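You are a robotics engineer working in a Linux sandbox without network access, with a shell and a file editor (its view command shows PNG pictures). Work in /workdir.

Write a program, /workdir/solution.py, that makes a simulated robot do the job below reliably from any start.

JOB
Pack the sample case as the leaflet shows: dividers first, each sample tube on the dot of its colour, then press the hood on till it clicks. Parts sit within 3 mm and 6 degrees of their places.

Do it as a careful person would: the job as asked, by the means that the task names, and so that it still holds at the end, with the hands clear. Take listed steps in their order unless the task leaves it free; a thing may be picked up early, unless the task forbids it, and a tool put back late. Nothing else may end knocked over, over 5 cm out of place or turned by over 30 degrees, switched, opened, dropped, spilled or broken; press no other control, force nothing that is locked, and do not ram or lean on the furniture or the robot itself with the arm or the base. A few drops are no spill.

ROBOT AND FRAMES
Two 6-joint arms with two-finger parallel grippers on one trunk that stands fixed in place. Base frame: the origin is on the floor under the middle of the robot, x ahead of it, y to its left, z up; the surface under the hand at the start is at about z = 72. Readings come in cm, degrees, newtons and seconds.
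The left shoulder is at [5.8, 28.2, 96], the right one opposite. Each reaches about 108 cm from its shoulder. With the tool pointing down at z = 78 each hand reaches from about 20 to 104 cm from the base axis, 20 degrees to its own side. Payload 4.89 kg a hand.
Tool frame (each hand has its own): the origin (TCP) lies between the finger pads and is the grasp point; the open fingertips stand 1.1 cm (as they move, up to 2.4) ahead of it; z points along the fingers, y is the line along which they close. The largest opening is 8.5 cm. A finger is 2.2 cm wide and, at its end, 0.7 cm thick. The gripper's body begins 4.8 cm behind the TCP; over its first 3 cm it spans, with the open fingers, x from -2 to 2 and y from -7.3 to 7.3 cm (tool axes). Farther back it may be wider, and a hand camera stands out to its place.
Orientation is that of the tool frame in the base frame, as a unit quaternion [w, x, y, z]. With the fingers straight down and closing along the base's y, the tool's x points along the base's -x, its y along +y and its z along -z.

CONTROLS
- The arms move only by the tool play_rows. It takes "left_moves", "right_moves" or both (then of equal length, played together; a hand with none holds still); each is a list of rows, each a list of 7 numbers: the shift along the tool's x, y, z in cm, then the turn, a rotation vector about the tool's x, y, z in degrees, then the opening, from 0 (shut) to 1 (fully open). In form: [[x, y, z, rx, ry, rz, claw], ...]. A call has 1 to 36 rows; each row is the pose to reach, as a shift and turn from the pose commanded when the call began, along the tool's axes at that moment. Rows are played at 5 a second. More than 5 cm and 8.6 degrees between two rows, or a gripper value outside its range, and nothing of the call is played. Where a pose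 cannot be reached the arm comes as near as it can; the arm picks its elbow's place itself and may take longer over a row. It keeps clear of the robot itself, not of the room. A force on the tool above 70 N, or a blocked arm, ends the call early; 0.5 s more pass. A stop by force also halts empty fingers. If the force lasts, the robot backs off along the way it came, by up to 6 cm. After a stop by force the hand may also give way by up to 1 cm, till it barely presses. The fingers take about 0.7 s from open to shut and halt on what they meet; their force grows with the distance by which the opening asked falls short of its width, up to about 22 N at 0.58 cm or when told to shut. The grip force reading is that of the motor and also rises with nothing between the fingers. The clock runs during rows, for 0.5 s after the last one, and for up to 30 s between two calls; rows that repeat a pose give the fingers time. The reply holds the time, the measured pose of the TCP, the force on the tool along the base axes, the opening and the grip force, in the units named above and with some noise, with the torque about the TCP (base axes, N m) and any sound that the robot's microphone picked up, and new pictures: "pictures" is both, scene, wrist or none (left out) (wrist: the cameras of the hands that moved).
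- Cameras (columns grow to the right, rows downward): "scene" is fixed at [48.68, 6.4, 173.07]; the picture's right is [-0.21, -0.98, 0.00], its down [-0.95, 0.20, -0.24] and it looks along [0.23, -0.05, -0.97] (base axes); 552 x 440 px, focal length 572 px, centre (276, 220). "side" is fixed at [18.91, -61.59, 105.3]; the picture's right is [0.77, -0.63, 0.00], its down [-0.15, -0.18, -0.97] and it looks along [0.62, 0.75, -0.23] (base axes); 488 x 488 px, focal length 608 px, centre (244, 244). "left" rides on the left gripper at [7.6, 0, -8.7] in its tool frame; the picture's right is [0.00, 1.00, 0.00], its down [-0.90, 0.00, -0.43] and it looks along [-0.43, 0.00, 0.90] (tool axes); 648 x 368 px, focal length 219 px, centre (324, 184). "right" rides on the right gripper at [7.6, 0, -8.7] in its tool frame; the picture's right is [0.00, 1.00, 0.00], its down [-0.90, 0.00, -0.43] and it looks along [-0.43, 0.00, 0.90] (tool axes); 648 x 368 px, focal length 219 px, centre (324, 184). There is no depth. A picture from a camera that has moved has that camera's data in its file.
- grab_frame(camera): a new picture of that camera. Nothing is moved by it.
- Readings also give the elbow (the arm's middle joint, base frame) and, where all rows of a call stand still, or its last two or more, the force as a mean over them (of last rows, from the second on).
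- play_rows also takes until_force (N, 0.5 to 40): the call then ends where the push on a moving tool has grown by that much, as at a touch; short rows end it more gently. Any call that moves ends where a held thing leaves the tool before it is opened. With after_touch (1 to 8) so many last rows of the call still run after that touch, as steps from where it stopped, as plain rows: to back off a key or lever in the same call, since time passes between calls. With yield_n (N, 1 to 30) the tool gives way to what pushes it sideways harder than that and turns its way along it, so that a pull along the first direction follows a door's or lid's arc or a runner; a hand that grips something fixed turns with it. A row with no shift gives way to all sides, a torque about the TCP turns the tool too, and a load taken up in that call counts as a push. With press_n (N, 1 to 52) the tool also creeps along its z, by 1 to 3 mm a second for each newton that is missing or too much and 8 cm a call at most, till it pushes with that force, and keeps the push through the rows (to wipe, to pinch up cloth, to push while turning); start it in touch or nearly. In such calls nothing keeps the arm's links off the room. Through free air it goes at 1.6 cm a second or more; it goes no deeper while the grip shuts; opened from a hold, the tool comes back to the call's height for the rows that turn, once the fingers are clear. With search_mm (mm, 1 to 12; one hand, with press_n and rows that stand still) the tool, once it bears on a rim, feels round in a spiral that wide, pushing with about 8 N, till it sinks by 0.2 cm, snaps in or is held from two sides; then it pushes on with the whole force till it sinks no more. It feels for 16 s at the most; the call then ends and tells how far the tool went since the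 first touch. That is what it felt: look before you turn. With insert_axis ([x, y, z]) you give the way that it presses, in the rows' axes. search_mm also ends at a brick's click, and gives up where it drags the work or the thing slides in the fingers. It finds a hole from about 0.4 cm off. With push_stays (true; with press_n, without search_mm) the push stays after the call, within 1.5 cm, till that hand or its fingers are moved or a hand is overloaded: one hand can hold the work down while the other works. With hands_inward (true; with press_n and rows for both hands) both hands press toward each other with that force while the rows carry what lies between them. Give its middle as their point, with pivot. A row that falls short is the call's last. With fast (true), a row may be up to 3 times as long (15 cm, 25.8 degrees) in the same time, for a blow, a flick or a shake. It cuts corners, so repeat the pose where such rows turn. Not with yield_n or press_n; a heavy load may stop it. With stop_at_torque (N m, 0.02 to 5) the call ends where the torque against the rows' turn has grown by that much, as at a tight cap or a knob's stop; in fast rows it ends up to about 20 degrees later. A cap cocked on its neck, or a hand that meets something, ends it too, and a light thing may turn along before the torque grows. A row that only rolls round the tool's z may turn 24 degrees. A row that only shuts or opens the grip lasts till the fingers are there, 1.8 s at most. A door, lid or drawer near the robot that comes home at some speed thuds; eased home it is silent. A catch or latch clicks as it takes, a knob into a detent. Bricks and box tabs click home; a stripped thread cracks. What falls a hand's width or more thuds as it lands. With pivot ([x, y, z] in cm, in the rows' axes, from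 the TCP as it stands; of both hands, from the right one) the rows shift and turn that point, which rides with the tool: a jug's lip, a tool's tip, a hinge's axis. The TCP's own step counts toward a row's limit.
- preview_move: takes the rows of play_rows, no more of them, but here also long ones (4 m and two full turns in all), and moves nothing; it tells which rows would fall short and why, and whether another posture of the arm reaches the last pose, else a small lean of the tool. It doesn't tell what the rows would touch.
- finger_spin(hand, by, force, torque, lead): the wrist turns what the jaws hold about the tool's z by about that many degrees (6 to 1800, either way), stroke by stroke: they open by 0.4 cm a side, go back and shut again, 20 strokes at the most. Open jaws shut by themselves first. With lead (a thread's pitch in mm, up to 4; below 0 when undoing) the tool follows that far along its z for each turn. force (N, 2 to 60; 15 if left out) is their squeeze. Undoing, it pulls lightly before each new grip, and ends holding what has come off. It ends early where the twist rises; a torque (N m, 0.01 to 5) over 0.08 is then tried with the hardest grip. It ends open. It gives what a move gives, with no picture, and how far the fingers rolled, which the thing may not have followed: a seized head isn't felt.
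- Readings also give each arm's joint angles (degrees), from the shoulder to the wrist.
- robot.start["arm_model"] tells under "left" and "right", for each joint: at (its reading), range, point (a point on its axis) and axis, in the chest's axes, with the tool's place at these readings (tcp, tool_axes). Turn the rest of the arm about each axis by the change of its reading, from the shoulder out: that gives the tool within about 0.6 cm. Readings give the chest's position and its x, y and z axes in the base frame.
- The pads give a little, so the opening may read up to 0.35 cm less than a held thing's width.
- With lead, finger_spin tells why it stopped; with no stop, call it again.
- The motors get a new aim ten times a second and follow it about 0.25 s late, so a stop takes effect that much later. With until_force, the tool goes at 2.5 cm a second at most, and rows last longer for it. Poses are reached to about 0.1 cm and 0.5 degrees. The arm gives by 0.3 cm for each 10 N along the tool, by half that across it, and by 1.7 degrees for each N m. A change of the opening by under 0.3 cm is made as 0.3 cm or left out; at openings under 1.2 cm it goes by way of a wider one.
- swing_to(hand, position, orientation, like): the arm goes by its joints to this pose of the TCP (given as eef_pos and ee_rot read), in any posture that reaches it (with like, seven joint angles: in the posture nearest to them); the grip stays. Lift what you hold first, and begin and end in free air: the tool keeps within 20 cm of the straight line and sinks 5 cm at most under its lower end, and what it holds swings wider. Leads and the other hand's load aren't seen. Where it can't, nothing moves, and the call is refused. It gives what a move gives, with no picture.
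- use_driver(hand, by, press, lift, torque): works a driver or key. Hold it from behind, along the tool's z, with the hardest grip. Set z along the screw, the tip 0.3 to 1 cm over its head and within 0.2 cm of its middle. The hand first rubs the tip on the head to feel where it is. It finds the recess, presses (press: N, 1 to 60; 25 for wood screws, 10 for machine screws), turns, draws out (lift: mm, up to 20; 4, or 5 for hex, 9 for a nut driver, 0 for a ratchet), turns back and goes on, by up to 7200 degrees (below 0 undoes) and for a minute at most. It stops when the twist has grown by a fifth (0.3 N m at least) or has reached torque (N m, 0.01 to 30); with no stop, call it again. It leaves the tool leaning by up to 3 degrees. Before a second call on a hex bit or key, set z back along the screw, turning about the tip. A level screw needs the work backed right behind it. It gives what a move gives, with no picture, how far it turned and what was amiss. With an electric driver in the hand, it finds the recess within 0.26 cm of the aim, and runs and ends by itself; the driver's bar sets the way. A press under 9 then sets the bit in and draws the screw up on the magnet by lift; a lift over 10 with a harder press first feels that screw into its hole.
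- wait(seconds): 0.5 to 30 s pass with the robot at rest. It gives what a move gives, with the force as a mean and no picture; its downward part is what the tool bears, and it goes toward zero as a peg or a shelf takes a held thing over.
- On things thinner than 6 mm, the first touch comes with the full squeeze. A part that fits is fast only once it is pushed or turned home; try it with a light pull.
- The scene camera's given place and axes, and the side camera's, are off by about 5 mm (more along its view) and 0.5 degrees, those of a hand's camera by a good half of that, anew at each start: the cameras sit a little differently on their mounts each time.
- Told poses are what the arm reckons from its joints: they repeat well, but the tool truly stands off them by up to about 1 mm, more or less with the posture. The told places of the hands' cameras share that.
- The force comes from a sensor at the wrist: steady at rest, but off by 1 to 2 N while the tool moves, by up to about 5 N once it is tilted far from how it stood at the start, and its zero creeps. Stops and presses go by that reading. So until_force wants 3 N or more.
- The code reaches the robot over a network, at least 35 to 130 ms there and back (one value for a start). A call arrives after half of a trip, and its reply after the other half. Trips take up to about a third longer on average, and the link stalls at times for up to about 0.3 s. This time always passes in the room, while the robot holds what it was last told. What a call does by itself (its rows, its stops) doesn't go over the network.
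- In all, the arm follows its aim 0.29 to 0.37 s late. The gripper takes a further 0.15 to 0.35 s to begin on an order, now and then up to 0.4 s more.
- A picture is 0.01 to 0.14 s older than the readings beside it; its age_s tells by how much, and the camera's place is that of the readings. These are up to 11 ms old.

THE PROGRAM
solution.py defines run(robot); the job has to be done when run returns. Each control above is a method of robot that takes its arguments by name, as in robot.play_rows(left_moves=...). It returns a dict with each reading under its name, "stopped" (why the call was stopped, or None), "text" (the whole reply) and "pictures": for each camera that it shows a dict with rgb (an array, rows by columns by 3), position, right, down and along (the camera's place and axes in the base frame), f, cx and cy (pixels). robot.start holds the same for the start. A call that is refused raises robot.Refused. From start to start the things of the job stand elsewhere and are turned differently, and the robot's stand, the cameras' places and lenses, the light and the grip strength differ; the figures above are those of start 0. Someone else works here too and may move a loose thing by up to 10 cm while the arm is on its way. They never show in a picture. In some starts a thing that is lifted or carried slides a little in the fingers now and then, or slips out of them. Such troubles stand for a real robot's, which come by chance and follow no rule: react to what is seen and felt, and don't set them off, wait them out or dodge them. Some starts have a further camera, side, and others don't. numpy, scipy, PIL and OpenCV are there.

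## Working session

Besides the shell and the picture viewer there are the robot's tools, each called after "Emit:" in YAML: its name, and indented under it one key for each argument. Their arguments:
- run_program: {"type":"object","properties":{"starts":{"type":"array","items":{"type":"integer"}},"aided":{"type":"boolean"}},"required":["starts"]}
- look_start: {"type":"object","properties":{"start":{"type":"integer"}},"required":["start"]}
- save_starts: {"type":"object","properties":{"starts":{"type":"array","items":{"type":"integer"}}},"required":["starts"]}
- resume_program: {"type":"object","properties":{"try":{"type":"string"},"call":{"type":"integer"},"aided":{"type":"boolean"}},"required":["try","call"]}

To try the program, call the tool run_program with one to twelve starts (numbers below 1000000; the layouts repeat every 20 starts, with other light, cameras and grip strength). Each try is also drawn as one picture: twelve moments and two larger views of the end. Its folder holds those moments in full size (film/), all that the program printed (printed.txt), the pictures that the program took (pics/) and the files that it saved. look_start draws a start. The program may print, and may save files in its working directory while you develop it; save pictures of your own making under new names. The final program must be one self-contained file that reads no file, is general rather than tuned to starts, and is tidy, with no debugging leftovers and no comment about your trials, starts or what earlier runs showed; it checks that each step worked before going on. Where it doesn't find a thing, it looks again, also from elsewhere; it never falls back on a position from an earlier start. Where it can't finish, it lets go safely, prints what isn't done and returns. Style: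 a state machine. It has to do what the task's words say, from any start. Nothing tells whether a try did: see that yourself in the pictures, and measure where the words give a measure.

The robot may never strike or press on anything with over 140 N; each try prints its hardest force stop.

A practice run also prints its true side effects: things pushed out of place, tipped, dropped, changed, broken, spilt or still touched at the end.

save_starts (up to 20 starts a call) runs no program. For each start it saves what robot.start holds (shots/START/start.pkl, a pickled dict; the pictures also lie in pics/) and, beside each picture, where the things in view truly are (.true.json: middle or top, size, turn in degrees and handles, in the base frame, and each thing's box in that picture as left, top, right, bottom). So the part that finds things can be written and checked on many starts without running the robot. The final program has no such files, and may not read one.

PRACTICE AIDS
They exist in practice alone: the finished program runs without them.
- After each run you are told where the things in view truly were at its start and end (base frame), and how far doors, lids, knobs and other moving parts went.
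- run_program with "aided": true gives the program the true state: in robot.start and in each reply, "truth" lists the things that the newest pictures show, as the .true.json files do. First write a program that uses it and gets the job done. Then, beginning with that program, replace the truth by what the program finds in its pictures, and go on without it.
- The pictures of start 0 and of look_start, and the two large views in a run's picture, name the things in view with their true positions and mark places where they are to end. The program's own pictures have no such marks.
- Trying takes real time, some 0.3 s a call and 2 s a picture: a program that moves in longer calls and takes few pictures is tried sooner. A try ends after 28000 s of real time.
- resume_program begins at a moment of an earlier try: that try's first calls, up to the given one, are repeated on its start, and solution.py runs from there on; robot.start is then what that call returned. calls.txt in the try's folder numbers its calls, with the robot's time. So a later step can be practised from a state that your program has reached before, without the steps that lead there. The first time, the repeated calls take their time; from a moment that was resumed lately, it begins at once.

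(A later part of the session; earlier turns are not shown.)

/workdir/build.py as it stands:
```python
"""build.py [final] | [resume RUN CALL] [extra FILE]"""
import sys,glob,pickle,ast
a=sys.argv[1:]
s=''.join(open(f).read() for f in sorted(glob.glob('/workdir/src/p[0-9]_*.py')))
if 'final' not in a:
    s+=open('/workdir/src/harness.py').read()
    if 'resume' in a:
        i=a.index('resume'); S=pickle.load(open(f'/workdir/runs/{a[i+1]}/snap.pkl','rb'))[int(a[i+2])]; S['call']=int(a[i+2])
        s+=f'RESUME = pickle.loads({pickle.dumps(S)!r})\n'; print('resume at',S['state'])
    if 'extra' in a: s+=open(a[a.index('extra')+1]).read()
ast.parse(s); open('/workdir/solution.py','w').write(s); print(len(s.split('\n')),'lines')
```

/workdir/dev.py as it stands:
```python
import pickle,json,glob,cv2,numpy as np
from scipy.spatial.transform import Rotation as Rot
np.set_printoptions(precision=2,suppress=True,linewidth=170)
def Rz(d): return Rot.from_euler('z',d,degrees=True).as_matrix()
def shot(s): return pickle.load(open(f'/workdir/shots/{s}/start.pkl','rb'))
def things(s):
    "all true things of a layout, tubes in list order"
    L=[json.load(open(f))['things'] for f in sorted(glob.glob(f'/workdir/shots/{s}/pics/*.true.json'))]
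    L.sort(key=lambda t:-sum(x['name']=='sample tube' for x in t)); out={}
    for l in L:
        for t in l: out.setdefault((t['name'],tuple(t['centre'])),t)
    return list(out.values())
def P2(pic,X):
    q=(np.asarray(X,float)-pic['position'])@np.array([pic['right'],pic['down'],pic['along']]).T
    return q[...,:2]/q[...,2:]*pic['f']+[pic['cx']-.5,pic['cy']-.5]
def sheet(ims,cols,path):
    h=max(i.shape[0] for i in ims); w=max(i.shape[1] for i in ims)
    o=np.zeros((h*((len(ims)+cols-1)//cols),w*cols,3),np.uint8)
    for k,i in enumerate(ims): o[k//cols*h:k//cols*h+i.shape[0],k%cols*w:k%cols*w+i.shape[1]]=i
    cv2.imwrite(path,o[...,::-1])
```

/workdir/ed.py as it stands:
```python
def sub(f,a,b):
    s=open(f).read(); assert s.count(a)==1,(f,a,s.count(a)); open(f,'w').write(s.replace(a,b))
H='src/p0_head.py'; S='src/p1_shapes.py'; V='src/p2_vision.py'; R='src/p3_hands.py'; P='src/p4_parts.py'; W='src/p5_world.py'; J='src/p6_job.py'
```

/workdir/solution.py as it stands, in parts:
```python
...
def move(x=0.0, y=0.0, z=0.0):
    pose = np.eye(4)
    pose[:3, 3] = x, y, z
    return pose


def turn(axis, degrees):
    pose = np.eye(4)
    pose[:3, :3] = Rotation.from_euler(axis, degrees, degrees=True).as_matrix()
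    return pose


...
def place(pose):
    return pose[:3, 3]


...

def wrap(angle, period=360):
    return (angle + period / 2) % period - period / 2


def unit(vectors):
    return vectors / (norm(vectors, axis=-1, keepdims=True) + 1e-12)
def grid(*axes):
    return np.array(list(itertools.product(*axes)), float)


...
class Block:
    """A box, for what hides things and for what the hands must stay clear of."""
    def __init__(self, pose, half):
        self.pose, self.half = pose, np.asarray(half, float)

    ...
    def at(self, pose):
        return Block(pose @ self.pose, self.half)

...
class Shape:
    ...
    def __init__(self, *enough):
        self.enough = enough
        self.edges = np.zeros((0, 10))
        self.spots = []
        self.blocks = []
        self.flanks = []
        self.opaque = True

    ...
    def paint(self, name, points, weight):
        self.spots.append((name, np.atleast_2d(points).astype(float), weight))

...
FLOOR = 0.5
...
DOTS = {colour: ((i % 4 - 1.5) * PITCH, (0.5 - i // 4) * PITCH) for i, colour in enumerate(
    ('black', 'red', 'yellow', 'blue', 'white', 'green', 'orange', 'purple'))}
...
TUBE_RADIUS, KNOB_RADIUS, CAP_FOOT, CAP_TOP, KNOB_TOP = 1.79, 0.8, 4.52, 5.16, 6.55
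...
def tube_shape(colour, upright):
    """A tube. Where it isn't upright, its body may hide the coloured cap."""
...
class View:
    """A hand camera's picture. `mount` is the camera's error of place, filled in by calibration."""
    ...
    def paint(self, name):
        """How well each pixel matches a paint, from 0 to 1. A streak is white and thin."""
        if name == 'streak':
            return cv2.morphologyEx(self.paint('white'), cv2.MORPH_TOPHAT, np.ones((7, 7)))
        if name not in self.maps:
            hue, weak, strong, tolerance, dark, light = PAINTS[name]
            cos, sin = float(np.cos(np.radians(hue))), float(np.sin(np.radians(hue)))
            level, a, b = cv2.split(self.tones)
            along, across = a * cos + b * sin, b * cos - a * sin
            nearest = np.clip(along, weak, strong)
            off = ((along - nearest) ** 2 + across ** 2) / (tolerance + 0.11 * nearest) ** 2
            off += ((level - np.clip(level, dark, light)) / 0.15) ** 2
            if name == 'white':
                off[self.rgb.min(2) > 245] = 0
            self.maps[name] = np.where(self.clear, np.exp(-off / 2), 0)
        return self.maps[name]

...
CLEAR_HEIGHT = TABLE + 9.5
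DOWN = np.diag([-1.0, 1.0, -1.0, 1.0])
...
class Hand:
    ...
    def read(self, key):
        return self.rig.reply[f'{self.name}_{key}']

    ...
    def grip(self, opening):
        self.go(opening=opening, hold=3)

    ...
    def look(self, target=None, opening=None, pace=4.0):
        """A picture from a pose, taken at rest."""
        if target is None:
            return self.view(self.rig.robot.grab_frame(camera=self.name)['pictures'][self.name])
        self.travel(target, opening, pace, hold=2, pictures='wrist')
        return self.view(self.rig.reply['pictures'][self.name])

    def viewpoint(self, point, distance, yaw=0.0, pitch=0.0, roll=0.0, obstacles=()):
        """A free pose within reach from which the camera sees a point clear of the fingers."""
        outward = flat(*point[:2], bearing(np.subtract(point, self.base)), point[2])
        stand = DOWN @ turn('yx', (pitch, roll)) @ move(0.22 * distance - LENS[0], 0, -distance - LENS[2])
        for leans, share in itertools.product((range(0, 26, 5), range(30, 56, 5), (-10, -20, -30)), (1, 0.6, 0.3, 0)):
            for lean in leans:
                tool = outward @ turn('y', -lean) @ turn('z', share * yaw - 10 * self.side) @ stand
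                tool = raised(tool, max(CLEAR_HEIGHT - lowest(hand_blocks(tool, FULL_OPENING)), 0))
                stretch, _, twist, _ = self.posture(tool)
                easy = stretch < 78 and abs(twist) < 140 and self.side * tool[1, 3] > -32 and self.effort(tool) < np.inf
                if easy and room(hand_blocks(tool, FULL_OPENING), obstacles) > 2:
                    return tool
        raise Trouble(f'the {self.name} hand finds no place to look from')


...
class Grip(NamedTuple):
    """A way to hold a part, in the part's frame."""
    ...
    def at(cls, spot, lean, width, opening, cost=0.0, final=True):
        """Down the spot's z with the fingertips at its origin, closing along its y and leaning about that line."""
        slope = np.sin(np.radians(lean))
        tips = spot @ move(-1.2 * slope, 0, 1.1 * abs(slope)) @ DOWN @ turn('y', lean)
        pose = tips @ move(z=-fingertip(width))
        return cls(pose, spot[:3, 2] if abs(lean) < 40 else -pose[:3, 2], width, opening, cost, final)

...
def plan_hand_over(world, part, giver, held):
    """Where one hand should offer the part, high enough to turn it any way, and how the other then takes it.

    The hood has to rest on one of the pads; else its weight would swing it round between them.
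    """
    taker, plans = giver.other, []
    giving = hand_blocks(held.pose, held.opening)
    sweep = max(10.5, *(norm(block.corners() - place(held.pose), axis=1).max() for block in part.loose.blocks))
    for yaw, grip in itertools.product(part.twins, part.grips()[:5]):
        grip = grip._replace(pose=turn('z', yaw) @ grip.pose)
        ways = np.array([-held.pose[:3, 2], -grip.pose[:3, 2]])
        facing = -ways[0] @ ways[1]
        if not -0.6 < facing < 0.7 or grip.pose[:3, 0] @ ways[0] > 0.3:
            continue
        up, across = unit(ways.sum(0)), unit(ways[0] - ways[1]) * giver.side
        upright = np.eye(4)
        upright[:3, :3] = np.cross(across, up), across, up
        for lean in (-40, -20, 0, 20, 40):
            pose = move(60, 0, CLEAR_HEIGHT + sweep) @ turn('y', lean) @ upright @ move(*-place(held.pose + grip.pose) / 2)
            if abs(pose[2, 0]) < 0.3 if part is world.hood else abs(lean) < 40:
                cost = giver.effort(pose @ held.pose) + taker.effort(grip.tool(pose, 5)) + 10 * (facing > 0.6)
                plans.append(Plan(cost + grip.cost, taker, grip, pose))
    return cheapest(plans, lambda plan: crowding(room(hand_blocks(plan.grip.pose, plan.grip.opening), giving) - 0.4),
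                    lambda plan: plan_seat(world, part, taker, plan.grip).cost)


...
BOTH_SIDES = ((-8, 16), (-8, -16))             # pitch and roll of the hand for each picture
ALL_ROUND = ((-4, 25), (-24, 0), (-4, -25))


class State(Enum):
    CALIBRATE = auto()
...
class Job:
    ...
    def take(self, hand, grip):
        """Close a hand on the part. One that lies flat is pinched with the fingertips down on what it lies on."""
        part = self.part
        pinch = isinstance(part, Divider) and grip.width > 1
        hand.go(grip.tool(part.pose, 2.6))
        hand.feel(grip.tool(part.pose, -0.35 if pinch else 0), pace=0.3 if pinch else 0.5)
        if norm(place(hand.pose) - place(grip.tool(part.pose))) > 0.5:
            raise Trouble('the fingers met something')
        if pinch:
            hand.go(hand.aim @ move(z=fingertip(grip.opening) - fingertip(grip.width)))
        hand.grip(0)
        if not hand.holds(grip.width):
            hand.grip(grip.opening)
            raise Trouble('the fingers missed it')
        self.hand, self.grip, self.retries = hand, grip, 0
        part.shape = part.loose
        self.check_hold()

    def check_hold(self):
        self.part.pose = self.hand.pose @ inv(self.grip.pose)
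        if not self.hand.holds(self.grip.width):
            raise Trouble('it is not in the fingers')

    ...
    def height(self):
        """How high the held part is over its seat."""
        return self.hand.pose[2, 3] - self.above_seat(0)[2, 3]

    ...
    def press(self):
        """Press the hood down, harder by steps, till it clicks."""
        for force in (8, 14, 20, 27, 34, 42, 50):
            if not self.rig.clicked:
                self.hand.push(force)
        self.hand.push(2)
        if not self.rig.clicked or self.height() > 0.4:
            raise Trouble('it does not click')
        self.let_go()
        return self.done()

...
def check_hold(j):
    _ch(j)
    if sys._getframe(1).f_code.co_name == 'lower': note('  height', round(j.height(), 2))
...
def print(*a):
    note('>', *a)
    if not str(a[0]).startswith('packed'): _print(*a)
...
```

```bash
cd /workdir && python build.py final && python - <<'E'
import ast,re,collections
s=open('solution.py').read(); t=ast.parse(s)
words=collections.Counter(re.findall(r'\w+',s))
names=set()
for n in ast.walk(t):
    if isinstance(n,(ast.FunctionDef,ast.ClassDef)): names.add(n.name)
    if isinstance(n,ast.Name) and isinstance(n.ctx,ast.Store): names.add(n.id)
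    if isinstance(n,ast.Attribute) and isinstance(n.ctx,ast.Store): names.add(n.attr)
print('once:',[n for n in names if words[n]<2])
for f in ast.walk(t):
    if isinstance(f,ast.FunctionDef):
        st={n.id for n in ast.walk(f) if isinstance(n,ast.Name) and isinstance(n.ctx,ast.Store)}|{a.arg for a in f.args.args}
        ld={n.id for n in ast.walk(f) if isinstance(n,ast.Name) and isinstance(n.ctx,ast.Load)}
        u=st-ld-{'_','self'}
        if u: print(f.name,u)
for i,l in enumerate(s.split('\n')):
    if len(l)>120: print(i+1,len(l),l.strip())
print(re.findall(r'.*\b(?:trial|start \d|run \d|debug|TODO|truth).*',s))
E
```

```text
1940 lines
once: ['recover', 'hand_over', 'choose', 'finish', 'inspect', 'insert', 'locate', 'survey', 'seek', 'give_up', 'wrap', 'set_down', 'nudge', 'check', 'carry', 'put_back']
344 125 shape.paint('mat', np.vstack([grid((-9, -6, -2, 2, 6, 9), (-5.9, 5.9), [0]), grid((-10.1, 10.1), (-4, 0, 4), [0])]), 0.6)
407 122 return View(self.picture, self.mount, [*self.blocks, *(Block(block.pose, block.half + 0.15) for block in blocks)])
1031 125 for x in aside for s in (-1, 1) for lean in (0, -25, 25) for opening, cost in ((3.4, 20), (3.0, 21.5))]
1050 123 super().__init__(f'{colour} tube', move(*DOTS[colour], FLOOR), tube_shape(colour, True), tube_shape(colour, False))
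1066 127 return grips + [Grip.at(move(-0.7, 0, z) @ turn('y', 90) @ turn('z', yaw), lean, 2 * TUBE_RADIUS, opening, cost, False)
1404 123 pose = move(60, 0, CLEAR_HEIGHT + sweep) @ turn('y', lean) @ upright @ move(*-place(held.pose + grip.pose) / 2)
1565 123 for stand in ((32, 0, 0, 0), (21, -75, 0, 0), (22, -30, 0, 28), (22, 0, -25, 0), (22, 30, 0, -28), (21, 75, 0, 0)):
[]
```

```bash
cd /workdir; grep -h "heard" runs/0[3-5]*/notes.txt | sed 's/.*heard/heard/' | sort | uniq -c; for r in 165 169 172; do grep -B4 -A9 "^PRESS" runs/048_start$r/notes.txt | cut -c1-150; done; grep -h -B1 "^PRESS" runs/0[3-4]*/notes.txt | grep height | awk '{print $2}' | sort -n | tr '\n' ' '
```

```text
     26 heard: snap']
     27 heard: thud']
      1 heard: thud, thud, thud, thud']
  case [144, 145] 0.06 .70+.21 err[-0.03  0.07  0.01] tilt 0.0/0
  hold [144, 145] 0.82+0.22 0.83+0.22 slid [0.   0.07 0.06 0.25 0.14 0.09] err[ 0.01 -0.    0.03] tilt 0.2/1
   #341 l [68.37 13.22 82.79] F [-0.6, 0.2, 1.1] T [-0.03, -0.12, 0.05] gap 1.21 stopped in row 5 (left hand): force was asked; the commanded []
  height 0.25
PRESS hood left #341 t=718
   #342 l [68.39 13.2  82.74] F [-2.3, 0.9, 6.4] T [-0.03, -0.16, 0.1] gap 1.21  []
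   #343 l [68.41 13.2  82.71] F [-3.3, 1.4, 12.6] T [-0.03, -0.04, 0.08] gap 1.21  []
   #344 l [68.42 13.18 82.67] F [-3.8, 1.1, 19.2] T [0.04, 0.04, 0.1] gap 1.21  []
   #345 l [68.35 13.23 82.61] F [-7.7, 2.8, 26.9] T [0.02, 0.01, 0.07] gap 1.21  ['heard: snap']
   #346 l [68.35 13.24 82.61] F [-0.1, 0.4, 1.0] T [-0.07, -0.19, 0.04] gap 1.21  []
> packed the hood
CHOOSE hood left #348 t=732
FINISH  left #348 t=732
> The case is packed and shut.
  case [142, 143] 0.07 .67+.12 err[-0.06 -0.18  0.05] tilt 0.0/0
  hold [142, 143] 0.83+0.21 0.79+0.23 slid [-0.01  0.    0.03  0.4  -0.07  0.12] err[ 0.02 -0.05 -0.03] tilt 0.4/1
   #343 l [72.04  1.79 82.89] F [-0.1, -2.0, 1.0] T [0.26, -0.04, 0.33] gap 1.2 stopped in row 5 (left hand): force was asked; the commanded []
  height 0.15
PRESS hood left #343 t=718
   #344 l [72.04  1.79 82.88] F [-1.0, -1.6, 7.5] T [0.28, 0.05, 0.33] gap 1.2  []
   #345 l [72.06  1.77 82.87] F [-1.2, -1.6, 13.1] T [0.35, 0.12, 0.37] gap 1.2  []
   #346 l [72.06  1.77 82.85] F [-0.7, -0.7, 19.5] T [0.36, 0.02, 0.34] gap 1.2  []
   #347 l [72.06  1.76 82.84] F [-2.0, 0.0, 24.7] T [0.36, -0.2, 0.33] gap 1.2  []
   #348 l [72.05  1.81 82.72] F [-2.9, 0.8, 31.8] T [0.35, -0.26, 0.31] gap 1.2  ['heard: snap']
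   #349 l [72.07  1.81 82.73] F [-0.3, -2.4, 2.4] T [0.27, -0.44, 0.31] gap 1.2  []
> packed the hood
CHOOSE hood left #351 t=736
FINISH  left #351 t=736
  case [142, 143] 0.04 .66+.12 err[ 0.04 -0.09  0.05] tilt 0.0/0
  hold [142, 143] 0.86+0.22 0.87+0.22 slid [ 0.03  0.03 -0.    0.43  0.1  -0.18] err[-0.04 -0.07  0.09] tilt 0.7/1
   #343 l [54.12  0.84 82.78] F [-0.8, 0.4, 0.5] T [-0.08, -0.05, 0.02] gap 1.18 stopped in row 5 (left hand): force was asked; the commanded []
  height 0.23
PRESS hood left #343 t=669
   #344 l [54.12  0.84 82.77] F [-2.3, 1.2, 7.2] T [-0.05, -0.03, 0.01] gap 1.18  []
   #345 l [54.13  0.83 82.76] F [-3.1, 2.2, 11.7] T [-0.03, 0.05, -0.01] gap 1.18  []
   #346 l [54.1   0.9  82.65] F [-5.0, 2.5, 18.4] T [0.21, -0.08, 0.01] gap 1.18  ['heard: snap']
   #347 l [54.1   0.9  82.65] F [-0.4, -0.9, 0.5] T [0.09, -0.07, 0.01] gap 1.18  []
> packed the hood
CHOOSE hood left #349 t=681
FINISH  left #349 t=681
> The case is packed and shut.
0.07 0.08 0.13 0.15 0.16 0.16 0.17 0.17 0.17 0.17 0.17 0.19 0.19 0.19 0.2 0.2 0.2 0.2 0.21 0.21 0.22 0.22 0.23 0.23 0.23 0.25 
```

```bash
cd /workdir && python - <<'E'
exec(open('ed.py').read())
sub(H,'''def wrap(angle, period=360):
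    return (angle + period / 2) % period - period / 2


''','')
open('vdev.py','a').write("\ndef wrap(angle, period=360): return (angle + period / 2) % period - period / 2\n")
sub(S,'''    shape.paint('mat', np.vstack([grid((-9, -6, -2, 2, 6, 9), (-5.9, 5.9), [0]), grid((-10.1, 10.1), (-4, 0, 4), [0])]), 0.6)
''','''    shape.paint('mat', np.vstack([grid((-9, -6, -2, 2, 6, 9), (-5.9, 5.9), [0]),
                                  grid((-10.1, 10.1), (-4, 0, 4), [0])]), 0.6)
''')
sub(V,'''        return View(self.picture, self.mount, [*self.blocks, *(Block(block.pose, block.half + 0.15) for block in blocks)])
''','''        grown = [Block(block.pose, block.half + 0.15) for block in blocks]
        return View(self.picture, self.mount, [*self.blocks, *grown])
''')
sub(P,'''                      for x in aside for s in (-1, 1) for lean in (0, -25, 25) for opening, cost in ((3.4, 20), (3.0, 21.5))]
''','''                      for x in aside for s in (-1, 1) for lean in (0, -25, 25)
                      for opening, cost in ((3.4, 20), (3.0, 21.5))]
''')
sub(P,'''        super().__init__(f'{colour} tube', move(*DOTS[colour], FLOOR), tube_shape(colour, True), tube_shape(colour, False))
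''','''        seat = move(*DOTS[colour], FLOOR)
        super().__init__(f'{colour} tube', seat, tube_shape(colour, upright=True), tube_shape(colour, upright=False))
''')
sub(P,'''        return grips + [Grip.at(move(-0.7, 0, z) @ turn('y', 90) @ turn('z', yaw), lean, 2 * TUBE_RADIUS, opening, cost, False)
                        for z, opening, cost in ((2.3, 5.0, 20), (2.3, 4.3, 21), (1.4, 4.3, 22))
''','''        body = move(-0.7) @ turn('y', 90)
        return grips + [Grip.at(move(z=z) @ body @ turn('z', yaw), lean, 2 * TUBE_RADIUS, opening, cost, False)
                        for z, opening, cost in ((2.3, 5.0, 20), (2.3, 4.3, 21), (1.4, 4.3, 22))
''')
sub(W,'''        upright[:3, :3] = np.cross(across, up), across, up
        for lean in (-40, -20, 0, 20, 40):
            pose = move(60, 0, CLEAR_HEIGHT + sweep) @ turn('y', lean) @ upright @ move(*-place(held.pose + grip.pose) / 2)
''','''        upright[:3, :3] = np.cross(across, up), across, up
        centred = upright @ move(*-place(held.pose + grip.pose) / 2)
        for lean in (-40, -20, 0, 20, 40):
            pose = move(60, 0, CLEAR_HEIGHT + sweep) @ turn('y', lean) @ centred
''')
sub(J,'''        for stand in ((32, 0, 0, 0), (21, -75, 0, 0), (22, -30, 0, 28), (22, 0, -25, 0), (22, 30, 0, -28), (21, 75, 0, 0)):
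            views.append(hand.look(hand.viewpoint(place(pose), *stand)))
''','''        for stop in CALIBRATION_ROUND:
            views.append(hand.look(hand.viewpoint(place(pose), *stop)))
''')
sub(J,'''ALL_ROUND = ((-4, 25), (-24, 0), (-4, -25))
''','''ALL_ROUND = ((-4, 25), (-24, 0), (-4, -25))
CALIBRATION_ROUND = (                          # distance, yaw, pitch and roll
    (32, 0, 0, 0), (21, -75, 0, 0), (22, -30, 0, 28), (22, 0, -25, 0), (22, 30, 0, -28), (21, 75, 0, 0))
''')
sub(J,"if not self.rig.clicked or self.height() > 0.4:","if not self.rig.clicked:")
sub(J,'''        part.shape = part.loose
        self.check_hold()
''','''        part.shape, self.rig.clicked = part.loose, False
        self.check_hold()
''')
sub(R,'''        stand = DOWN @ turn('yx', (pitch, roll))''','''        offset = DOWN @ turn('yx', (pitch, roll))''')
sub(R,"- 10 * self.side) @ stand","- 10 * self.side) @ offset")
sub(V,'''            nearest = np.clip(along, weak, strong)
            off = ((along - nearest) ** 2 + across ** 2) / (tolerance + 0.11 * nearest) ** 2
''','''            closest = np.clip(along, weak, strong)
            off = ((along - closest) ** 2 + across ** 2) / (tolerance + 0.11 * closest) ** 2
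''')
E
python build.py final; awk 'length>120' solution.py; python -c "import solution"; rm -rf __pycache__; cp -r src old/src_ctx10b; tail -5 solution.py
```

```text
1944 lines
        return State.STOPPED


def run(robot):
    Job(robot).run()
```

Emit:
run_program:
  starts: [200,201,202,203,214,215,216,217,218,219]
  aided: false

```text
start 200: the program ran to its end; ended at 786 s after 372 calls; force stops 0; side effects: none; picture: runs/052_start200/film.png
truly, at the start (base frame, cm): sample case middle [67.8, -2.0, 73.5], turned -89.0 degrees; long divider middle [66.8, -15.1, 73.7], turned 5.0 degrees; short divider middle [67.6, -24.1, 73.7], turned 5.0 degrees; short divider middle [67.3, -21.1, 73.7], turned 5.0 degrees; short divider middle [67.0, -18.1, 73.7], turned 5.0 degrees; sample tube middle [87.1, 34.1, 75.3], turned 137.0 degrees; sample tube middle [76.9, 18.2, 75.3], turned 85.0 degrees; sample tube middle [62.1, 22.6, 75.3], turned -71.0 degrees; sample tube middle [54.6, 7.6, 75.3], turned -7.0 degrees; sample tube middle [84.8, 15.3, 75.3], turned -40.0 degrees; sample tube middle [58.0, -1.6, 75.3], turned 128.0 degrees; sample tube middle [75.0, 11.7, 75.3], turned -79.0 degrees; sample tube middle [53.3, 13.8, 75.3], turned -34.0 degrees; case hood middle [84.6, -1.9, 76.1], turned -86.0 degrees; thumb nut middle [67.0, 30.7, 72.8], turned 0.0 degrees; loose plunger middle [79.6, 33.8, 73.5], turned -90.0 degrees
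truly, at the end (base frame, cm): sample case middle [67.7, -1.8, 73.5], turned -89.0 degrees; long divider middle [67.7, -1.8, 73.7], turned 91.0 degrees; short divider middle [67.7, 2.4, 73.7], turned 1.0 degrees; short divider middle [67.8, -6.0, 73.7], turned 1.0 degrees; short divider middle [67.7, -1.8, 73.7], turned 1.0 degrees; sample tube middle [69.8, 4.6, 75.8], turned 123.0 degrees; sample tube middle [69.9, 0.3, 75.8], turned 100.0 degrees; sample tube middle [69.8, -3.9, 75.8], turned -70.0 degrees; sample tube middle [69.9, -8.0, 75.8], turned 9.0 degrees; sample tube middle [65.6, 4.5, 75.8], turned -24.0 degrees; sample tube middle [65.6, 0.3, 75.8], turned 158.0 degrees; sample tube middle [65.6, -3.9, 75.8], turned -63.0 degrees; sample tube middle [65.7, -8.1, 75.8], turned -49.0 degrees; case hood middle [67.7, -1.8, 77.7], turned -89.0 degrees; duster middle [65.2, -65.9, 73.7], its own corners [[69.1, -56.8, 72.1], [64.3, -64.4, 72.0], [69.0, -67.9, 74.8], [68.3, -63.0, 72.2]], 29% lying open; thumb nut middle [67.0, 30.7, 72.8], turned 0.0 degrees
packed the long divider
packed the first short divider
packed the second short divider
packed the third short divider
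packed the black tube
packed the red tube
packed the yellow tube
packed the blue tube
packed the purple tube
packed the orange tube
packed the green tube
packed the white tube
carry hood: it slipped out of the fingers
packed the hood
The case is packed and shut.

start 201: the program ran to its end; ended at 794 s after 382 calls; force stops 0; side effects: none; picture: runs/052_start201/film.png
truly, at the start (base frame, cm): sample case middle [58.2, 1.4, 73.5], turned 15.0 degrees; long divider middle [63.4, -13.0, 73.7], turned 19.0 degrees; short divider middle [66.3, -21.5, 73.7], turned 19.0 degrees; short divider middle [65.3, -18.7, 73.7], turned 19.0 degrees; short divider middle [64.3, -15.8, 73.7], turned 19.0 degrees; sample tube middle [65.5, 18.9, 75.3], turned -79.0 degrees; sample tube middle [62.7, 25.5, 75.3], turned -119.0 degrees; sample tube middle [84.4, 20.7, 75.3], turned -1.0 degrees; sample tube middle [92.8, 29.9, 75.3], turned -97.0 degrees; sample tube middle [87.5, 35.8, 75.3], turned -24.0 degrees; sample tube middle [77.8, 19.9, 75.3], turned -159.0 degrees; sample tube middle [43.0, 19.9, 75.3], turned -52.0 degrees; sample tube middle [69.8, 28.6, 75.3], turned 1.0 degrees; case hood middle [83.1, 5.7, 76.1], turned -101.0 degrees; divider rack middle [64.8, -17.2, 72.6], turned 19.0 degrees; thumb nut middle [67.0, 35.7, 72.8], turned 0.0 degrees
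truly, at the end (base frame, cm): sample case middle [58.2, 1.3, 73.5], turned 15.0 degrees; long divider middle [58.2, 1.3, 73.7], turned 15.0 degrees; short divider middle [54.1, 0.2, 73.7], turned 104.0 degrees; short divider middle [62.3, 2.4, 73.7], turned 105.0 degrees; short divider middle [58.2, 1.3, 73.7], turned 105.0 degrees; sample tube middle [51.5, 1.8, 75.8], turned -88.0 degrees; sample tube middle [55.5, 2.9, 75.8], turned 161.0 degrees; sample tube middle [59.6, 3.9, 75.8], turned -19.0 degrees; sample tube middle [63.7, 5.0, 75.8], turned -107.0 degrees; sample tube middle [52.5, -2.2, 75.8], turned -92.0 degrees; sample tube middle [56.6, -1.1, 75.8], turned -150.0 degrees; sample tube middle [60.8, 0.0, 75.8], turned -18.0 degrees; sample tube middle [64.7, 1.0, 75.8], turned -42.0 degrees; case hood middle [58.2, 1.3, 77.7], turned 15.0 degrees; duster middle [65.2, -60.9, 73.7], its own corners [[69.1, -51.8, 72.1], [64.3, -59.4, 72.0], [69.0, -62.9, 74.8], [68.3, -58.0, 72.2]], 29% lying open; thumb nut middle [67.0, 35.7, 72.8], turned 0.0 degrees
packed the long divider
packed the first short divider
packed the second short divider
packed the third short divider
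packed the black tube
carry red tube: it slipped out of the fingers
packed the red tube
packed the yellow tube
packed the blue tube
packed the purple tube
packed the orange tube
packed the green tube
packed the white tube
carry hood: it slipped out of the fingers
packed the hood
The case is packed and shut.

start 202: the program ran to its end; ended at 678 s after 350 calls; force stops 0; side effects: none; picture: runs/052_start202/film.png
truly, at the start (base frame, cm): sample case middle [63.1, -0.6, 73.5], turned -94.0 degrees; long divider middle [55.7, -16.3, 73.7], turned 2.0 degrees; short divider middle [56.1, -25.2, 73.7], turned 2.0 degrees; short divider middle [56.0, -22.2, 73.7], turned 2.0 degrees; short divider middle [55.8, -19.2, 73.7], turned 2.0 degrees; sample tube middle [60.4, 14.7, 75.3], turned 135.0 degrees; sample tube middle [51.3, 6.3, 75.3], turned 79.0 degrees; sample tube middle [50.6, 30.6, 75.3], turned 34.0 degrees; sample tube middle [59.8, 21.6, 75.3], turned -103.0 degrees; sample tube middle [75.6, 8.3, 75.3], turned 86.0 degrees; sample tube middle [45.9, 20.1, 75.3], turned 180.0 degrees; sample tube middle [76.2, 16.0, 75.3], turned 23.0 degrees; sample tube middle [49.7, -2.8, 75.3], turned 101.0 degrees; case hood middle [77.4, -8.8, 76.1], turned -80.0 degrees; divider rack middle [55.9, -20.7, 72.6], turned 2.0 degrees; thumb nut middle [62.0, 30.7, 72.8], turned 0.0 degrees
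truly, at the end (base frame, cm): sample case middle [63.2, -0.6, 73.5], turned -94.0 degrees; long divider middle [63.2, -0.6, 73.7], turned 86.0 degrees; short divider middle [63.5, 3.6, 73.7], turned -4.0 degrees; short divider middle [62.8, -4.8, 73.7], turned -4.0 degrees; short divider middle [63.1, -0.6, 73.7], turned -4.0 degrees; sample tube middle [65.8, 5.5, 75.8], turned 131.0 degrees; sample tube middle [65.4, 1.4, 75.8], turned 105.0 degrees; sample tube middle [65.0, -2.9, 75.8], turned 29.0 degrees; sample tube middle [64.8, -7.0, 75.8], turned -90.0 degrees; sample tube middle [61.5, 5.8, 75.8], turned 96.0 degrees; sample tube middle [61.2, 1.7, 75.8], turned -171.0 degrees; sample tube middle [60.9, -2.5, 75.8], turned 34.0 degrees; sample tube middle [60.7, -6.8, 75.8], turned 97.0 degrees; case hood middle [63.2, -0.6, 77.7], turned -94.0 degrees; duster middle [60.2, -65.9, 73.7], its own corners [[64.1, -56.8, 72.1], [59.3, -64.4, 72.0], [64.0, -67.9, 74.8], [63.3, -63.0, 72.2]], 29% lying open; thumb nut middle [62.0, 30.7, 72.8], turned 0.0 degrees
packed the long divider
packed the first short divider
packed the second short divider
packed the third short divider
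packed the black tube
packed the red tube
packed the yellow tube
packed the blue tube
packed the purple tube
packed the orange tube
packed the green tube
packed the white tube
packed the hood
The case is packed and shut.

start 203: the program ran to its end; ended at 775 s after 375 calls; force stops 0; side effects: none; picture: runs/052_start203/film.png
truly, at the start (base frame, cm): sample case middle [68.3, -0.9, 73.5], turned -91.0 degrees; long divider middle [74.3, -13.7, 73.7], turned -7.0 degrees; short divider middle [73.3, -22.7, 73.7], turned -7.0 degrees; short divider middle [73.6, -19.7, 73.7], turned -7.0 degrees; short divider middle [74.0, -16.7, 73.7], turned -7.0 degrees; sample tube middle [77.3, 23.9, 75.3], turned 66.0 degrees; sample tube middle [79.7, 14.8, 75.3], turned -93.0 degrees; sample tube middle [49.0, 24.6, 75.3], turned -51.0 degrees; sample tube middle [56.6, 24.4, 75.3], turned 101.0 degrees; sample tube middle [87.3, 18.8, 75.3], turned -146.0 degrees; sample tube middle [86.9, 35.0, 75.3], turned -177.0 degrees; sample tube middle [56.8, 12.7, 75.3], turned 41.0 degrees; sample tube middle [57.6, 2.1, 75.3], turned -110.0 degrees; case hood middle [82.8, -0.4, 76.1], turned -89.0 degrees; divider rack middle [73.8, -18.2, 72.6], turned -7.0 degrees; thumb nut middle [67.0, 30.7, 72.8], turned 0.0 degrees
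truly, at the end (base frame, cm): sample case middle [68.3, -0.9, 73.5], turned -90.0 degrees; long divider middle [68.3, -0.9, 73.7], turned 90.0 degrees; short divider middle [68.3, 3.3, 73.7], turned 0.0 degrees; short divider middle [68.3, -5.1, 73.8], turned 0.0 degrees; short divider middle [68.3, -0.9, 73.7], turned 0.0 degrees; sample tube middle [70.4, 5.4, 75.8], turned 50.0 degrees; sample tube middle [70.4, 1.2, 75.8], turned -108.0 degrees; sample tube middle [70.3, -3.1, 75.8], turned -52.0 degrees; sample tube middle [70.3, -7.2, 75.8], turned 100.0 degrees; sample tube middle [66.2, 5.4, 75.8], turned -147.0 degrees; sample tube middle [66.1, 1.2, 75.8], turned -177.0 degrees; sample tube middle [66.1, -3.0, 75.8], turned 55.0 degrees; sample tube middle [66.1, -7.2, 75.8], turned -112.0 degrees; case hood middle [68.3, -0.9, 77.7], turned -90.0 degrees; duster middle [65.2, -65.9, 73.7], its own corners [[69.1, -56.8, 72.1], [64.3, -64.4, 72.0], [69.0, -67.9, 74.8], [68.3, -63.0, 72.2]], 29% lying open; thumb nut middle [67.0, 30.7, 72.8], turned 0.0 degrees
carry long divider: it slipped out of the fingers
carry long divider: it slipped out of the fingers
packed the long divider
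packed the first short divider
packed the second short divider
packed the third short divider
packed the black tube
packed the red tube
packed the yellow tube
packed the blue tube
packed the purple tube
packed the orange tube
packed the green tube
packed the white tube
packed the hood
The case is packed and shut.

start 214: the program ran to its end; ended at 694 s after 345 calls; force stops 0; side effects: none; picture: runs/052_start214/film.png
truly, at the start (base frame, cm): sample case middle [68.0, 7.7, 73.5], turned -97.0 degrees; long divider middle [70.5, -9.5, 73.7], turned -10.0 degrees; short divider middle [69.0, -18.3, 73.7], turned -10.0 degrees; short divider middle [69.5, -15.4, 73.7], turned -10.0 degrees; short divider middle [70.0, -12.4, 73.7], turned -10.0 degrees; sample tube middle [51.7, 20.0, 75.3], turned -170.0 degrees; sample tube middle [55.3, 38.0, 75.3], turned -132.0 degrees; sample tube middle [78.4, 26.6, 75.3], turned 36.0 degrees; sample tube middle [61.6, 23.9, 75.3], turned 127.0 degrees; sample tube middle [87.0, 39.4, 75.3], turned 101.0 degrees; sample tube middle [78.9, 18.0, 75.3], turned 14.0 degrees; sample tube middle [67.8, 30.6, 75.3], turned 163.0 degrees; sample tube middle [58.1, 13.7, 75.3], turned -13.0 degrees; case hood middle [82.6, 4.2, 76.1], turned -93.0 degrees; divider rack middle [69.7, -13.9, 72.6], turned -10.0 degrees; small spring middle [75.4, 53.3, 73.0], turned 0.0 degrees
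truly, at the end (base frame, cm): sample case middle [68.0, 7.7, 73.5], turned -97.0 degrees; long divider middle [68.0, 7.7, 73.7], turned 83.0 degrees; short divider middle [68.5, 11.9, 73.7], turned -6.0 degrees; short divider middle [67.5, 3.5, 73.7], turned -7.0 degrees; short divider middle [68.0, 7.7, 73.7], turned -7.0 degrees; sample tube middle [70.8, 13.7, 75.8], turned -161.0 degrees; sample tube middle [70.2, 9.6, 75.8], turned -153.0 degrees; sample tube middle [69.8, 5.4, 75.8], turned 30.0 degrees; sample tube middle [69.3, 1.2, 75.8], turned 121.0 degrees; sample tube middle [66.5, 14.3, 75.8], turned 80.0 degrees; sample tube middle [66.0, 10.0, 75.8], turned 22.0 degrees; sample tube middle [65.6, 5.9, 75.8], turned 156.0 degrees; sample tube middle [65.1, 1.8, 75.8], turned -20.0 degrees; case hood middle [68.0, 7.7, 77.7], turned -97.0 degrees; duster middle [65.2, -60.9, 73.7], its own corners [[69.1, -51.8, 72.1], [64.3, -59.4, 72.0], [69.0, -62.9, 74.8], [68.3, -58.0, 72.2]], 29% lying open; thumb nut middle [67.0, 35.7, 72.8], turned 0.0 degrees
packed the long divider
packed the first short divider
packed the second short divider
packed the third short divider
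packed the black tube
packed the red tube
packed the yellow tube
packed the blue tube
packed the purple tube
packed the orange tube
packed the green tube
packed the white tube
packed the hood
The case is packed and shut.

start 215: the program ran to its end; ended at 824 s after 409 calls; force stops 0; side effects: none; picture: runs/052_start215/film.png
truly, at the start (base frame, cm): sample case middle [59.6, -0.1, 73.5], turned 28.0 degrees; long divider middle [59.6, -17.3, 73.7], turned 32.0 degrees; short divider middle [64.3, -24.9, 73.7], turned 32.0 degrees; short divider middle [62.7, -22.4, 73.7], turned 32.0 degrees; short divider middle [61.1, -19.8, 73.7], turned 32.0 degrees; sample tube middle [87.4, 20.4, 75.3], turned -68.0 degrees; sample tube middle [78.7, 21.9, 75.3], turned -99.0 degrees; sample tube middle [59.2, 13.5, 75.3], turned -175.0 degrees; sample tube middle [67.5, 19.8, 75.3], turned -171.0 degrees; sample tube middle [89.1, 27.8, 75.3], turned -176.0 degrees; sample tube middle [79.4, 12.7, 75.3], turned 13.0 degrees; sample tube middle [48.5, 16.3, 75.3], turned -5.0 degrees; sample tube middle [65.9, 13.7, 75.3], turned -6.0 degrees; case hood middle [84.9, -1.4, 76.1], turned -88.0 degrees; thumb nut middle [67.0, 30.7, 72.8], turned 0.0 degrees; divider rack middle [61.9, -21.1, 72.6], turned 32.0 degrees
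truly, at the end (base frame, cm): sample case middle [59.6, -0.2, 73.5], turned 28.0 degrees; long divider middle [59.6, -0.2, 73.7], turned 29.0 degrees; short divider middle [55.9, -2.2, 73.7], turned -62.0 degrees; short divider middle [63.3, 1.8, 73.7], turned -61.0 degrees; short divider middle [59.6, -0.2, 73.7], turned -62.0 degrees; sample tube middle [53.1, -1.3, 75.8], turned -99.0 degrees; sample tube middle [56.7, 0.7, 75.8], turned -100.0 degrees; sample tube middle [60.5, 2.7, 75.8], turned -161.0 degrees; sample tube middle [64.2, 4.7, 75.8], turned -157.0 degrees; sample tube middle [55.1, -5.0, 75.8], turned 123.0 degrees; sample tube middle [58.7, -3.1, 75.8], turned -172.0 degrees; sample tube middle [62.5, -1.0, 75.8], turned -52.0 degrees; sample tube middle [66.1, 1.0, 75.8], turned -23.0 degrees; case hood middle [59.6, -0.2, 77.7], turned -151.0 degrees; duster middle [65.2, -65.9, 73.7], its own corners [[69.1, -56.8, 72.1], [64.3, -64.4, 72.0], [69.0, -67.9, 74.8], [68.3, -63.0, 72.2]], 29% lying open; thumb nut middle [67.0, 30.7, 72.8], turned 0.0 degrees
packed the long divider
packed the first short divider
packed the second short divider
carry third short divider: it slipped out of the fingers
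packed the third short divider
packed the black tube
packed the red tube
packed the yellow tube
packed the blue tube
packed the purple tube
packed the orange tube
carry green tube: it slipped out of the fingers
packed the green tube
packed the white tube
packed the hood
The case is packed and shut.

start 216: the program ran to its end; ended at 671 s after 346 calls; force stops 0; side effects: none; picture: runs/052_start216/film.png
truly, at the start (base frame, cm): sample case middle [58.9, 7.5, 73.5], turned 86.0 degrees; long divider middle [48.5, -9.9, 73.7], turned -4.0 degrees; short divider middle [47.9, -18.9, 73.7], turned -4.0 degrees; short divider middle [48.1, -15.9, 73.7], turned -4.0 degrees; short divider middle [48.3, -12.9, 73.7], turned -4.0 degrees; sample tube middle [63.8, 22.9, 75.3], turned 53.0 degrees; sample tube middle [56.6, 25.5, 75.3], turned 24.0 degrees; sample tube middle [74.6, 20.8, 75.3], turned 96.0 degrees; sample tube middle [45.3, 13.0, 75.3], turned 40.0 degrees; sample tube middle [75.6, 27.0, 75.3], turned 72.0 degrees; sample tube middle [78.0, 34.4, 75.3], turned 92.0 degrees; sample tube middle [43.0, 21.2, 75.3], turned -158.0 degrees; sample tube middle [41.9, 36.1, 75.3], turned -44.0 degrees; case hood middle [74.0, 3.9, 76.1], turned -81.0 degrees; thumb nut middle [57.0, 35.7, 72.8], turned 0.0 degrees; loose plunger middle [69.6, 46.0, 73.5], turned -90.0 degrees
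truly, at the end (base frame, cm): sample case middle [58.8, 7.3, 73.5], turned 85.0 degrees; long divider middle [58.8, 7.3, 73.7], turned 85.0 degrees; short divider middle [58.4, 3.2, 73.7], turned -5.0 degrees; short divider middle [59.2, 11.6, 73.7], turned -4.0 degrees; short divider middle [58.8, 7.4, 73.7], turned -5.0 degrees; sample tube middle [56.2, 1.2, 75.8], turned 19.0 degrees; sample tube middle [56.4, 5.4, 75.8], turned 21.0 degrees; sample tube middle [56.8, 9.6, 75.8], turned 92.0 degrees; sample tube middle [57.1, 13.8, 75.8], turned 51.0 degrees; sample tube middle [60.3, 0.9, 75.8], turned 67.0 degrees; sample tube middle [60.7, 5.1, 75.8], turned 88.0 degrees; sample tube middle [61.0, 9.2, 75.8], turned -147.0 degrees; sample tube middle [61.3, 13.4, 75.8], turned -78.0 degrees; case hood middle [58.8, 7.3, 77.7], turned -95.0 degrees; duster middle [55.2, -60.9, 73.7], its own corners [[59.1, -51.8, 72.1], [54.3, -59.4, 72.0], [59.0, -62.9, 74.8], [58.3, -58.0, 72.2]], 29% lying open; thumb nut middle [57.0, 35.7, 72.8], turned 0.0 degrees
packed the long divider
packed the first short divider
packed the second short divider
packed the third short divider
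packed the black tube
packed the red tube
packed the yellow tube
packed the blue tube
packed the purple tube
packed the orange tube
packed the green tube
packed the white tube
packed the hood
The case is packed and shut.

start 217: the program ran to its end; ended at 735 s after 358 calls; force stops 0; side effects: none; picture: runs/052_start217/film.png
truly, at the start (base frame, cm): sample case middle [68.9, 12.8, 73.5], turned -88.0 degrees; long divider middle [70.7, -4.3, 73.7], turned -11.0 degrees; short divider middle [69.0, -13.1, 73.7], turned -11.0 degrees; short divider middle [69.6, -10.2, 73.7], turned -11.0 degrees; short divider middle [70.1, -7.2, 73.7], turned -11.0 degrees; sample tube middle [57.0, 9.6, 75.3], turned 113.0 degrees; sample tube middle [57.4, 44.2, 75.3], turned -38.0 degrees; sample tube middle [85.1, 22.4, 75.3], turned -91.0 degrees; sample tube middle [69.3, 26.9, 75.3], turned 150.0 degrees; sample tube middle [87.6, 33.2, 75.3], turned 118.0 degrees; sample tube middle [49.8, 24.8, 75.3], turned -46.0 degrees; sample tube middle [65.5, 33.9, 75.3], turned 155.0 degrees; sample tube middle [57.3, 24.2, 75.3], turned 50.0 degrees; case hood middle [81.5, 9.7, 76.1], turned -90.0 degrees; thumb nut middle [67.0, 40.7, 72.8], turned 0.0 degrees; divider rack middle [69.8, -8.7, 72.6], turned -11.0 degrees
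truly, at the end (base frame, cm): sample case middle [68.8, 12.9, 73.5], turned -88.0 degrees; long divider middle [68.8, 12.9, 73.7], turned -88.0 degrees; short divider middle [68.6, 17.1, 73.7], turned 2.0 degrees; short divider middle [69.0, 8.7, 73.7], turned 2.0 degrees; short divider middle [68.8, 12.9, 73.7], turned 2.0 degrees; sample tube middle [70.6, 19.3, 75.8], turned 115.0 degrees; sample tube middle [70.8, 15.0, 75.8], turned -51.0 degrees; sample tube middle [71.0, 10.9, 75.8], turned -111.0 degrees; sample tube middle [71.1, 6.6, 75.8], turned 153.0 degrees; sample tube middle [66.5, 19.1, 75.8], turned 120.0 degrees; sample tube middle [66.6, 14.9, 75.8], turned -44.0 degrees; sample tube middle [66.8, 10.7, 75.8], turned 157.0 degrees; sample tube middle [67.0, 6.5, 75.8], turned 36.0 degrees; case hood middle [68.8, 12.9, 77.7], turned -88.0 degrees; duster middle [65.2, -55.9, 73.7], its own corners [[69.1, -46.8, 72.1], [64.3, -54.4, 72.0], [69.0, -57.9, 74.8], [68.3, -53.0, 72.2]], 29% lying open; thumb nut middle [67.0, 40.7, 72.8], turned 0.0 degrees
packed the long divider
packed the first short divider
packed the second short divider
packed the third short divider
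packed the black tube
packed the red tube
pick yellow tube: the fingers missed it
packed the yellow tube
packed the blue tube
packed the purple tube
packed the orange tube
packed the green tube
packed the white tube
packed the hood
The case is packed and shut.

start 218: the program ran to its end; ended at 783 s after 363 calls; force stops 0; side effects: none; picture: runs/052_start218/film.png
truly, at the start (base frame, cm): sample case middle [75.6, 0.8, 73.5], turned 31.0 degrees; long divider middle [77.5, -18.1, 73.7], turned 13.0 degrees; short divider middle [79.6, -26.9, 73.7], turned 13.0 degrees; short divider middle [78.9, -23.9, 73.7], turned 13.0 degrees; short divider middle [78.2, -21.0, 73.7], turned 13.0 degrees; sample tube middle [83.4, 14.0, 75.3], turned 138.0 degrees; sample tube middle [97.9, 32.3, 75.3], turned -89.0 degrees; sample tube middle [59.8, 13.6, 75.3], turned -169.0 degrees; sample tube middle [77.6, 23.2, 75.3], turned -98.0 degrees; sample tube middle [96.7, 12.7, 75.3], turned 140.0 degrees; sample tube middle [89.9, 13.9, 75.3], turned -91.0 degrees; sample tube middle [71.8, 14.7, 75.3], turned -31.0 degrees; sample tube middle [88.9, 23.3, 75.3], turned -117.0 degrees; case hood middle [93.5, -3.8, 76.1], turned 83.0 degrees; divider rack middle [78.5, -22.5, 72.6], turned 13.0 degrees; thumb nut middle [77.0, 30.7, 72.8], turned 0.0 degrees
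truly, at the end (base frame, cm): sample case middle [75.7, 0.8, 73.5], turned 32.0 degrees; long divider middle [75.7, 0.8, 73.7], turned 31.0 degrees; short divider middle [72.1, -1.4, 73.7], turned -58.0 degrees; short divider middle [79.2, 3.0, 73.7], turned -58.0 degrees; short divider middle [75.7, 0.7, 73.7], turned -59.0 degrees; sample tube middle [69.2, -0.8, 75.8], turned 125.0 degrees; sample tube middle [72.7, 1.5, 75.8], turned -103.0 degrees; sample tube middle [76.3, 3.6, 75.8], turned -152.0 degrees; sample tube middle [79.9, 5.9, 75.8], turned -95.0 degrees; sample tube middle [71.4, -4.4, 75.8], turned 130.0 degrees; sample tube middle [75.0, -2.1, 75.8], turned -104.0 degrees; sample tube middle [78.5, 0.1, 75.8], turned -74.0 degrees; sample tube middle [82.2, 2.3, 75.8], turned -130.0 degrees; case hood middle [75.7, 0.8, 77.7], turned 31.0 degrees; duster middle [75.2, -65.9, 73.7], its own corners [[79.1, -56.8, 72.1], [74.3, -64.4, 72.0], [79.0, -67.9, 74.8], [78.3, -63.0, 72.2]], 29% lying open
packed the long divider
packed the first short divider
packed the second short divider
packed the third short divider
packed the black tube
packed the red tube
packed the yellow tube
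packed the blue tube
packed the purple tube
packed the orange tube
packed the green tube
pick white tube: the fingers missed it
packed the white tube
packed the hood
The case is packed and shut.

start 219: the program ran to its end; ended at 687 s after 349 calls; force stops 0; side effects: none; picture: runs/052_start219/film.png
truly, at the start (base frame, cm): sample case middle [74.5, 9.2, 73.5], turned -92.0 degrees; long divider middle [70.6, -4.3, 73.7], turned -1.0 degrees; short divider middle [70.4, -13.3, 73.7], turned -1.0 degrees; short divider middle [70.5, -10.3, 73.7], turned -1.0 degrees; short divider middle [70.5, -7.3, 73.7], turned -1.0 degrees; sample tube middle [87.8, 32.8, 75.3], turned 123.0 degrees; sample tube middle [55.7, 32.5, 75.3], turned -137.0 degrees; sample tube middle [91.2, 25.5, 75.3], turned -113.0 degrees; sample tube middle [70.5, 26.5, 75.3], turned 9.0 degrees; sample tube middle [90.2, 46.4, 75.3], turned -126.0 degrees; sample tube middle [77.4, 30.5, 75.3], turned 114.0 degrees; sample tube middle [59.8, 16.9, 75.3], turned 70.0 degrees; sample tube middle [58.4, 9.5, 75.3], turned -128.0 degrees; case hood middle [87.6, 7.2, 76.1], turned -93.0 degrees; divider rack middle [70.5, -8.8, 72.6], turned -1.0 degrees; thumb nut middle [72.0, 40.7, 72.8], turned 0.0 degrees
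truly, at the end (base frame, cm): sample case middle [74.4, 9.3, 73.5], turned -92.0 degrees; long divider middle [74.5, 9.3, 73.7], turned -92.0 degrees; short divider middle [74.6, 13.6, 73.7], turned -2.0 degrees; short divider middle [74.3, 5.2, 73.7], turned -2.0 degrees; short divider middle [74.5, 9.3, 73.7], turned -2.0 degrees; sample tube middle [76.7, 15.6, 75.8], turned 105.0 degrees; sample tube middle [76.6, 11.3, 75.8], turned -139.0 degrees; sample tube middle [76.5, 7.1, 75.8], turned -115.0 degrees; sample tube middle [76.2, 3.0, 75.8], turned -53.0 degrees; sample tube middle [72.5, 15.8, 75.8], turned -143.0 degrees; sample tube middle [72.3, 11.5, 75.8], turned 111.0 degrees; sample tube middle [72.3, 7.3, 75.8], turned 83.0 degrees; sample tube middle [72.1, 3.1, 75.8], turned -130.0 degrees; case hood middle [74.4, 9.3, 77.7], turned -92.0 degrees; duster middle [70.2, -55.9, 73.7], its own corners [[74.1, -46.8, 72.1], [69.3, -54.4, 72.0], [74.0, -57.9, 74.8], [73.3, -53.0, 72.2]], 29% lying open; thumb nut middle [72.0, 40.7, 72.8], turned 0.0 degrees
packed the long divider
packed the first short divider
packed the second short divider
packed the third short divider
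packed the black tube
packed the red tube
packed the yellow tube
packed the blue tube
packed the purple tube
packed the orange tube
packed the green tube
packed the white tube
packed the hood
The case is packed and shut.
```

```bash
cd /workdir && cp solution.py old/solution_052.py; ls runs/052_start217 ; ls runs/052_start217/pics | wc -l; ls runs/052_start217/pics | sed -n 1,6p; ls runs/052_start217/film; grep -l "missed it" runs/*/notes.txt runs/*/printed.txt
```

```text
calls.txt
film
film.png
pics
printed.txt
solution.py
310
000_left.json
000_left.png
000_right.json
000_right.png
000_scene.json
000_scene.png
00_0s.png
01_22s.png
02_63s.png
03_102s.png
04_129s.png
05_163s.png
06_229s.png
07_288s.png
08_364s.png
09_465s.png
10_638s.png
11_735s.png
runs/014_start101/notes.txt
runs/017_start110/notes.txt
runs/021_start136/notes.txt
runs/024_start128/notes.txt
runs/024_start142/notes.txt
runs/034_start147/notes.txt
runs/014_start101/printed.txt
runs/017_start110/printed.txt
runs/021_start136/printed.txt
runs/024_start128/printed.txt
runs/024_start142/printed.txt
runs/034_start147/printed.txt
runs/052_start217/printed.txt
runs/052_start218/printed.txt
```

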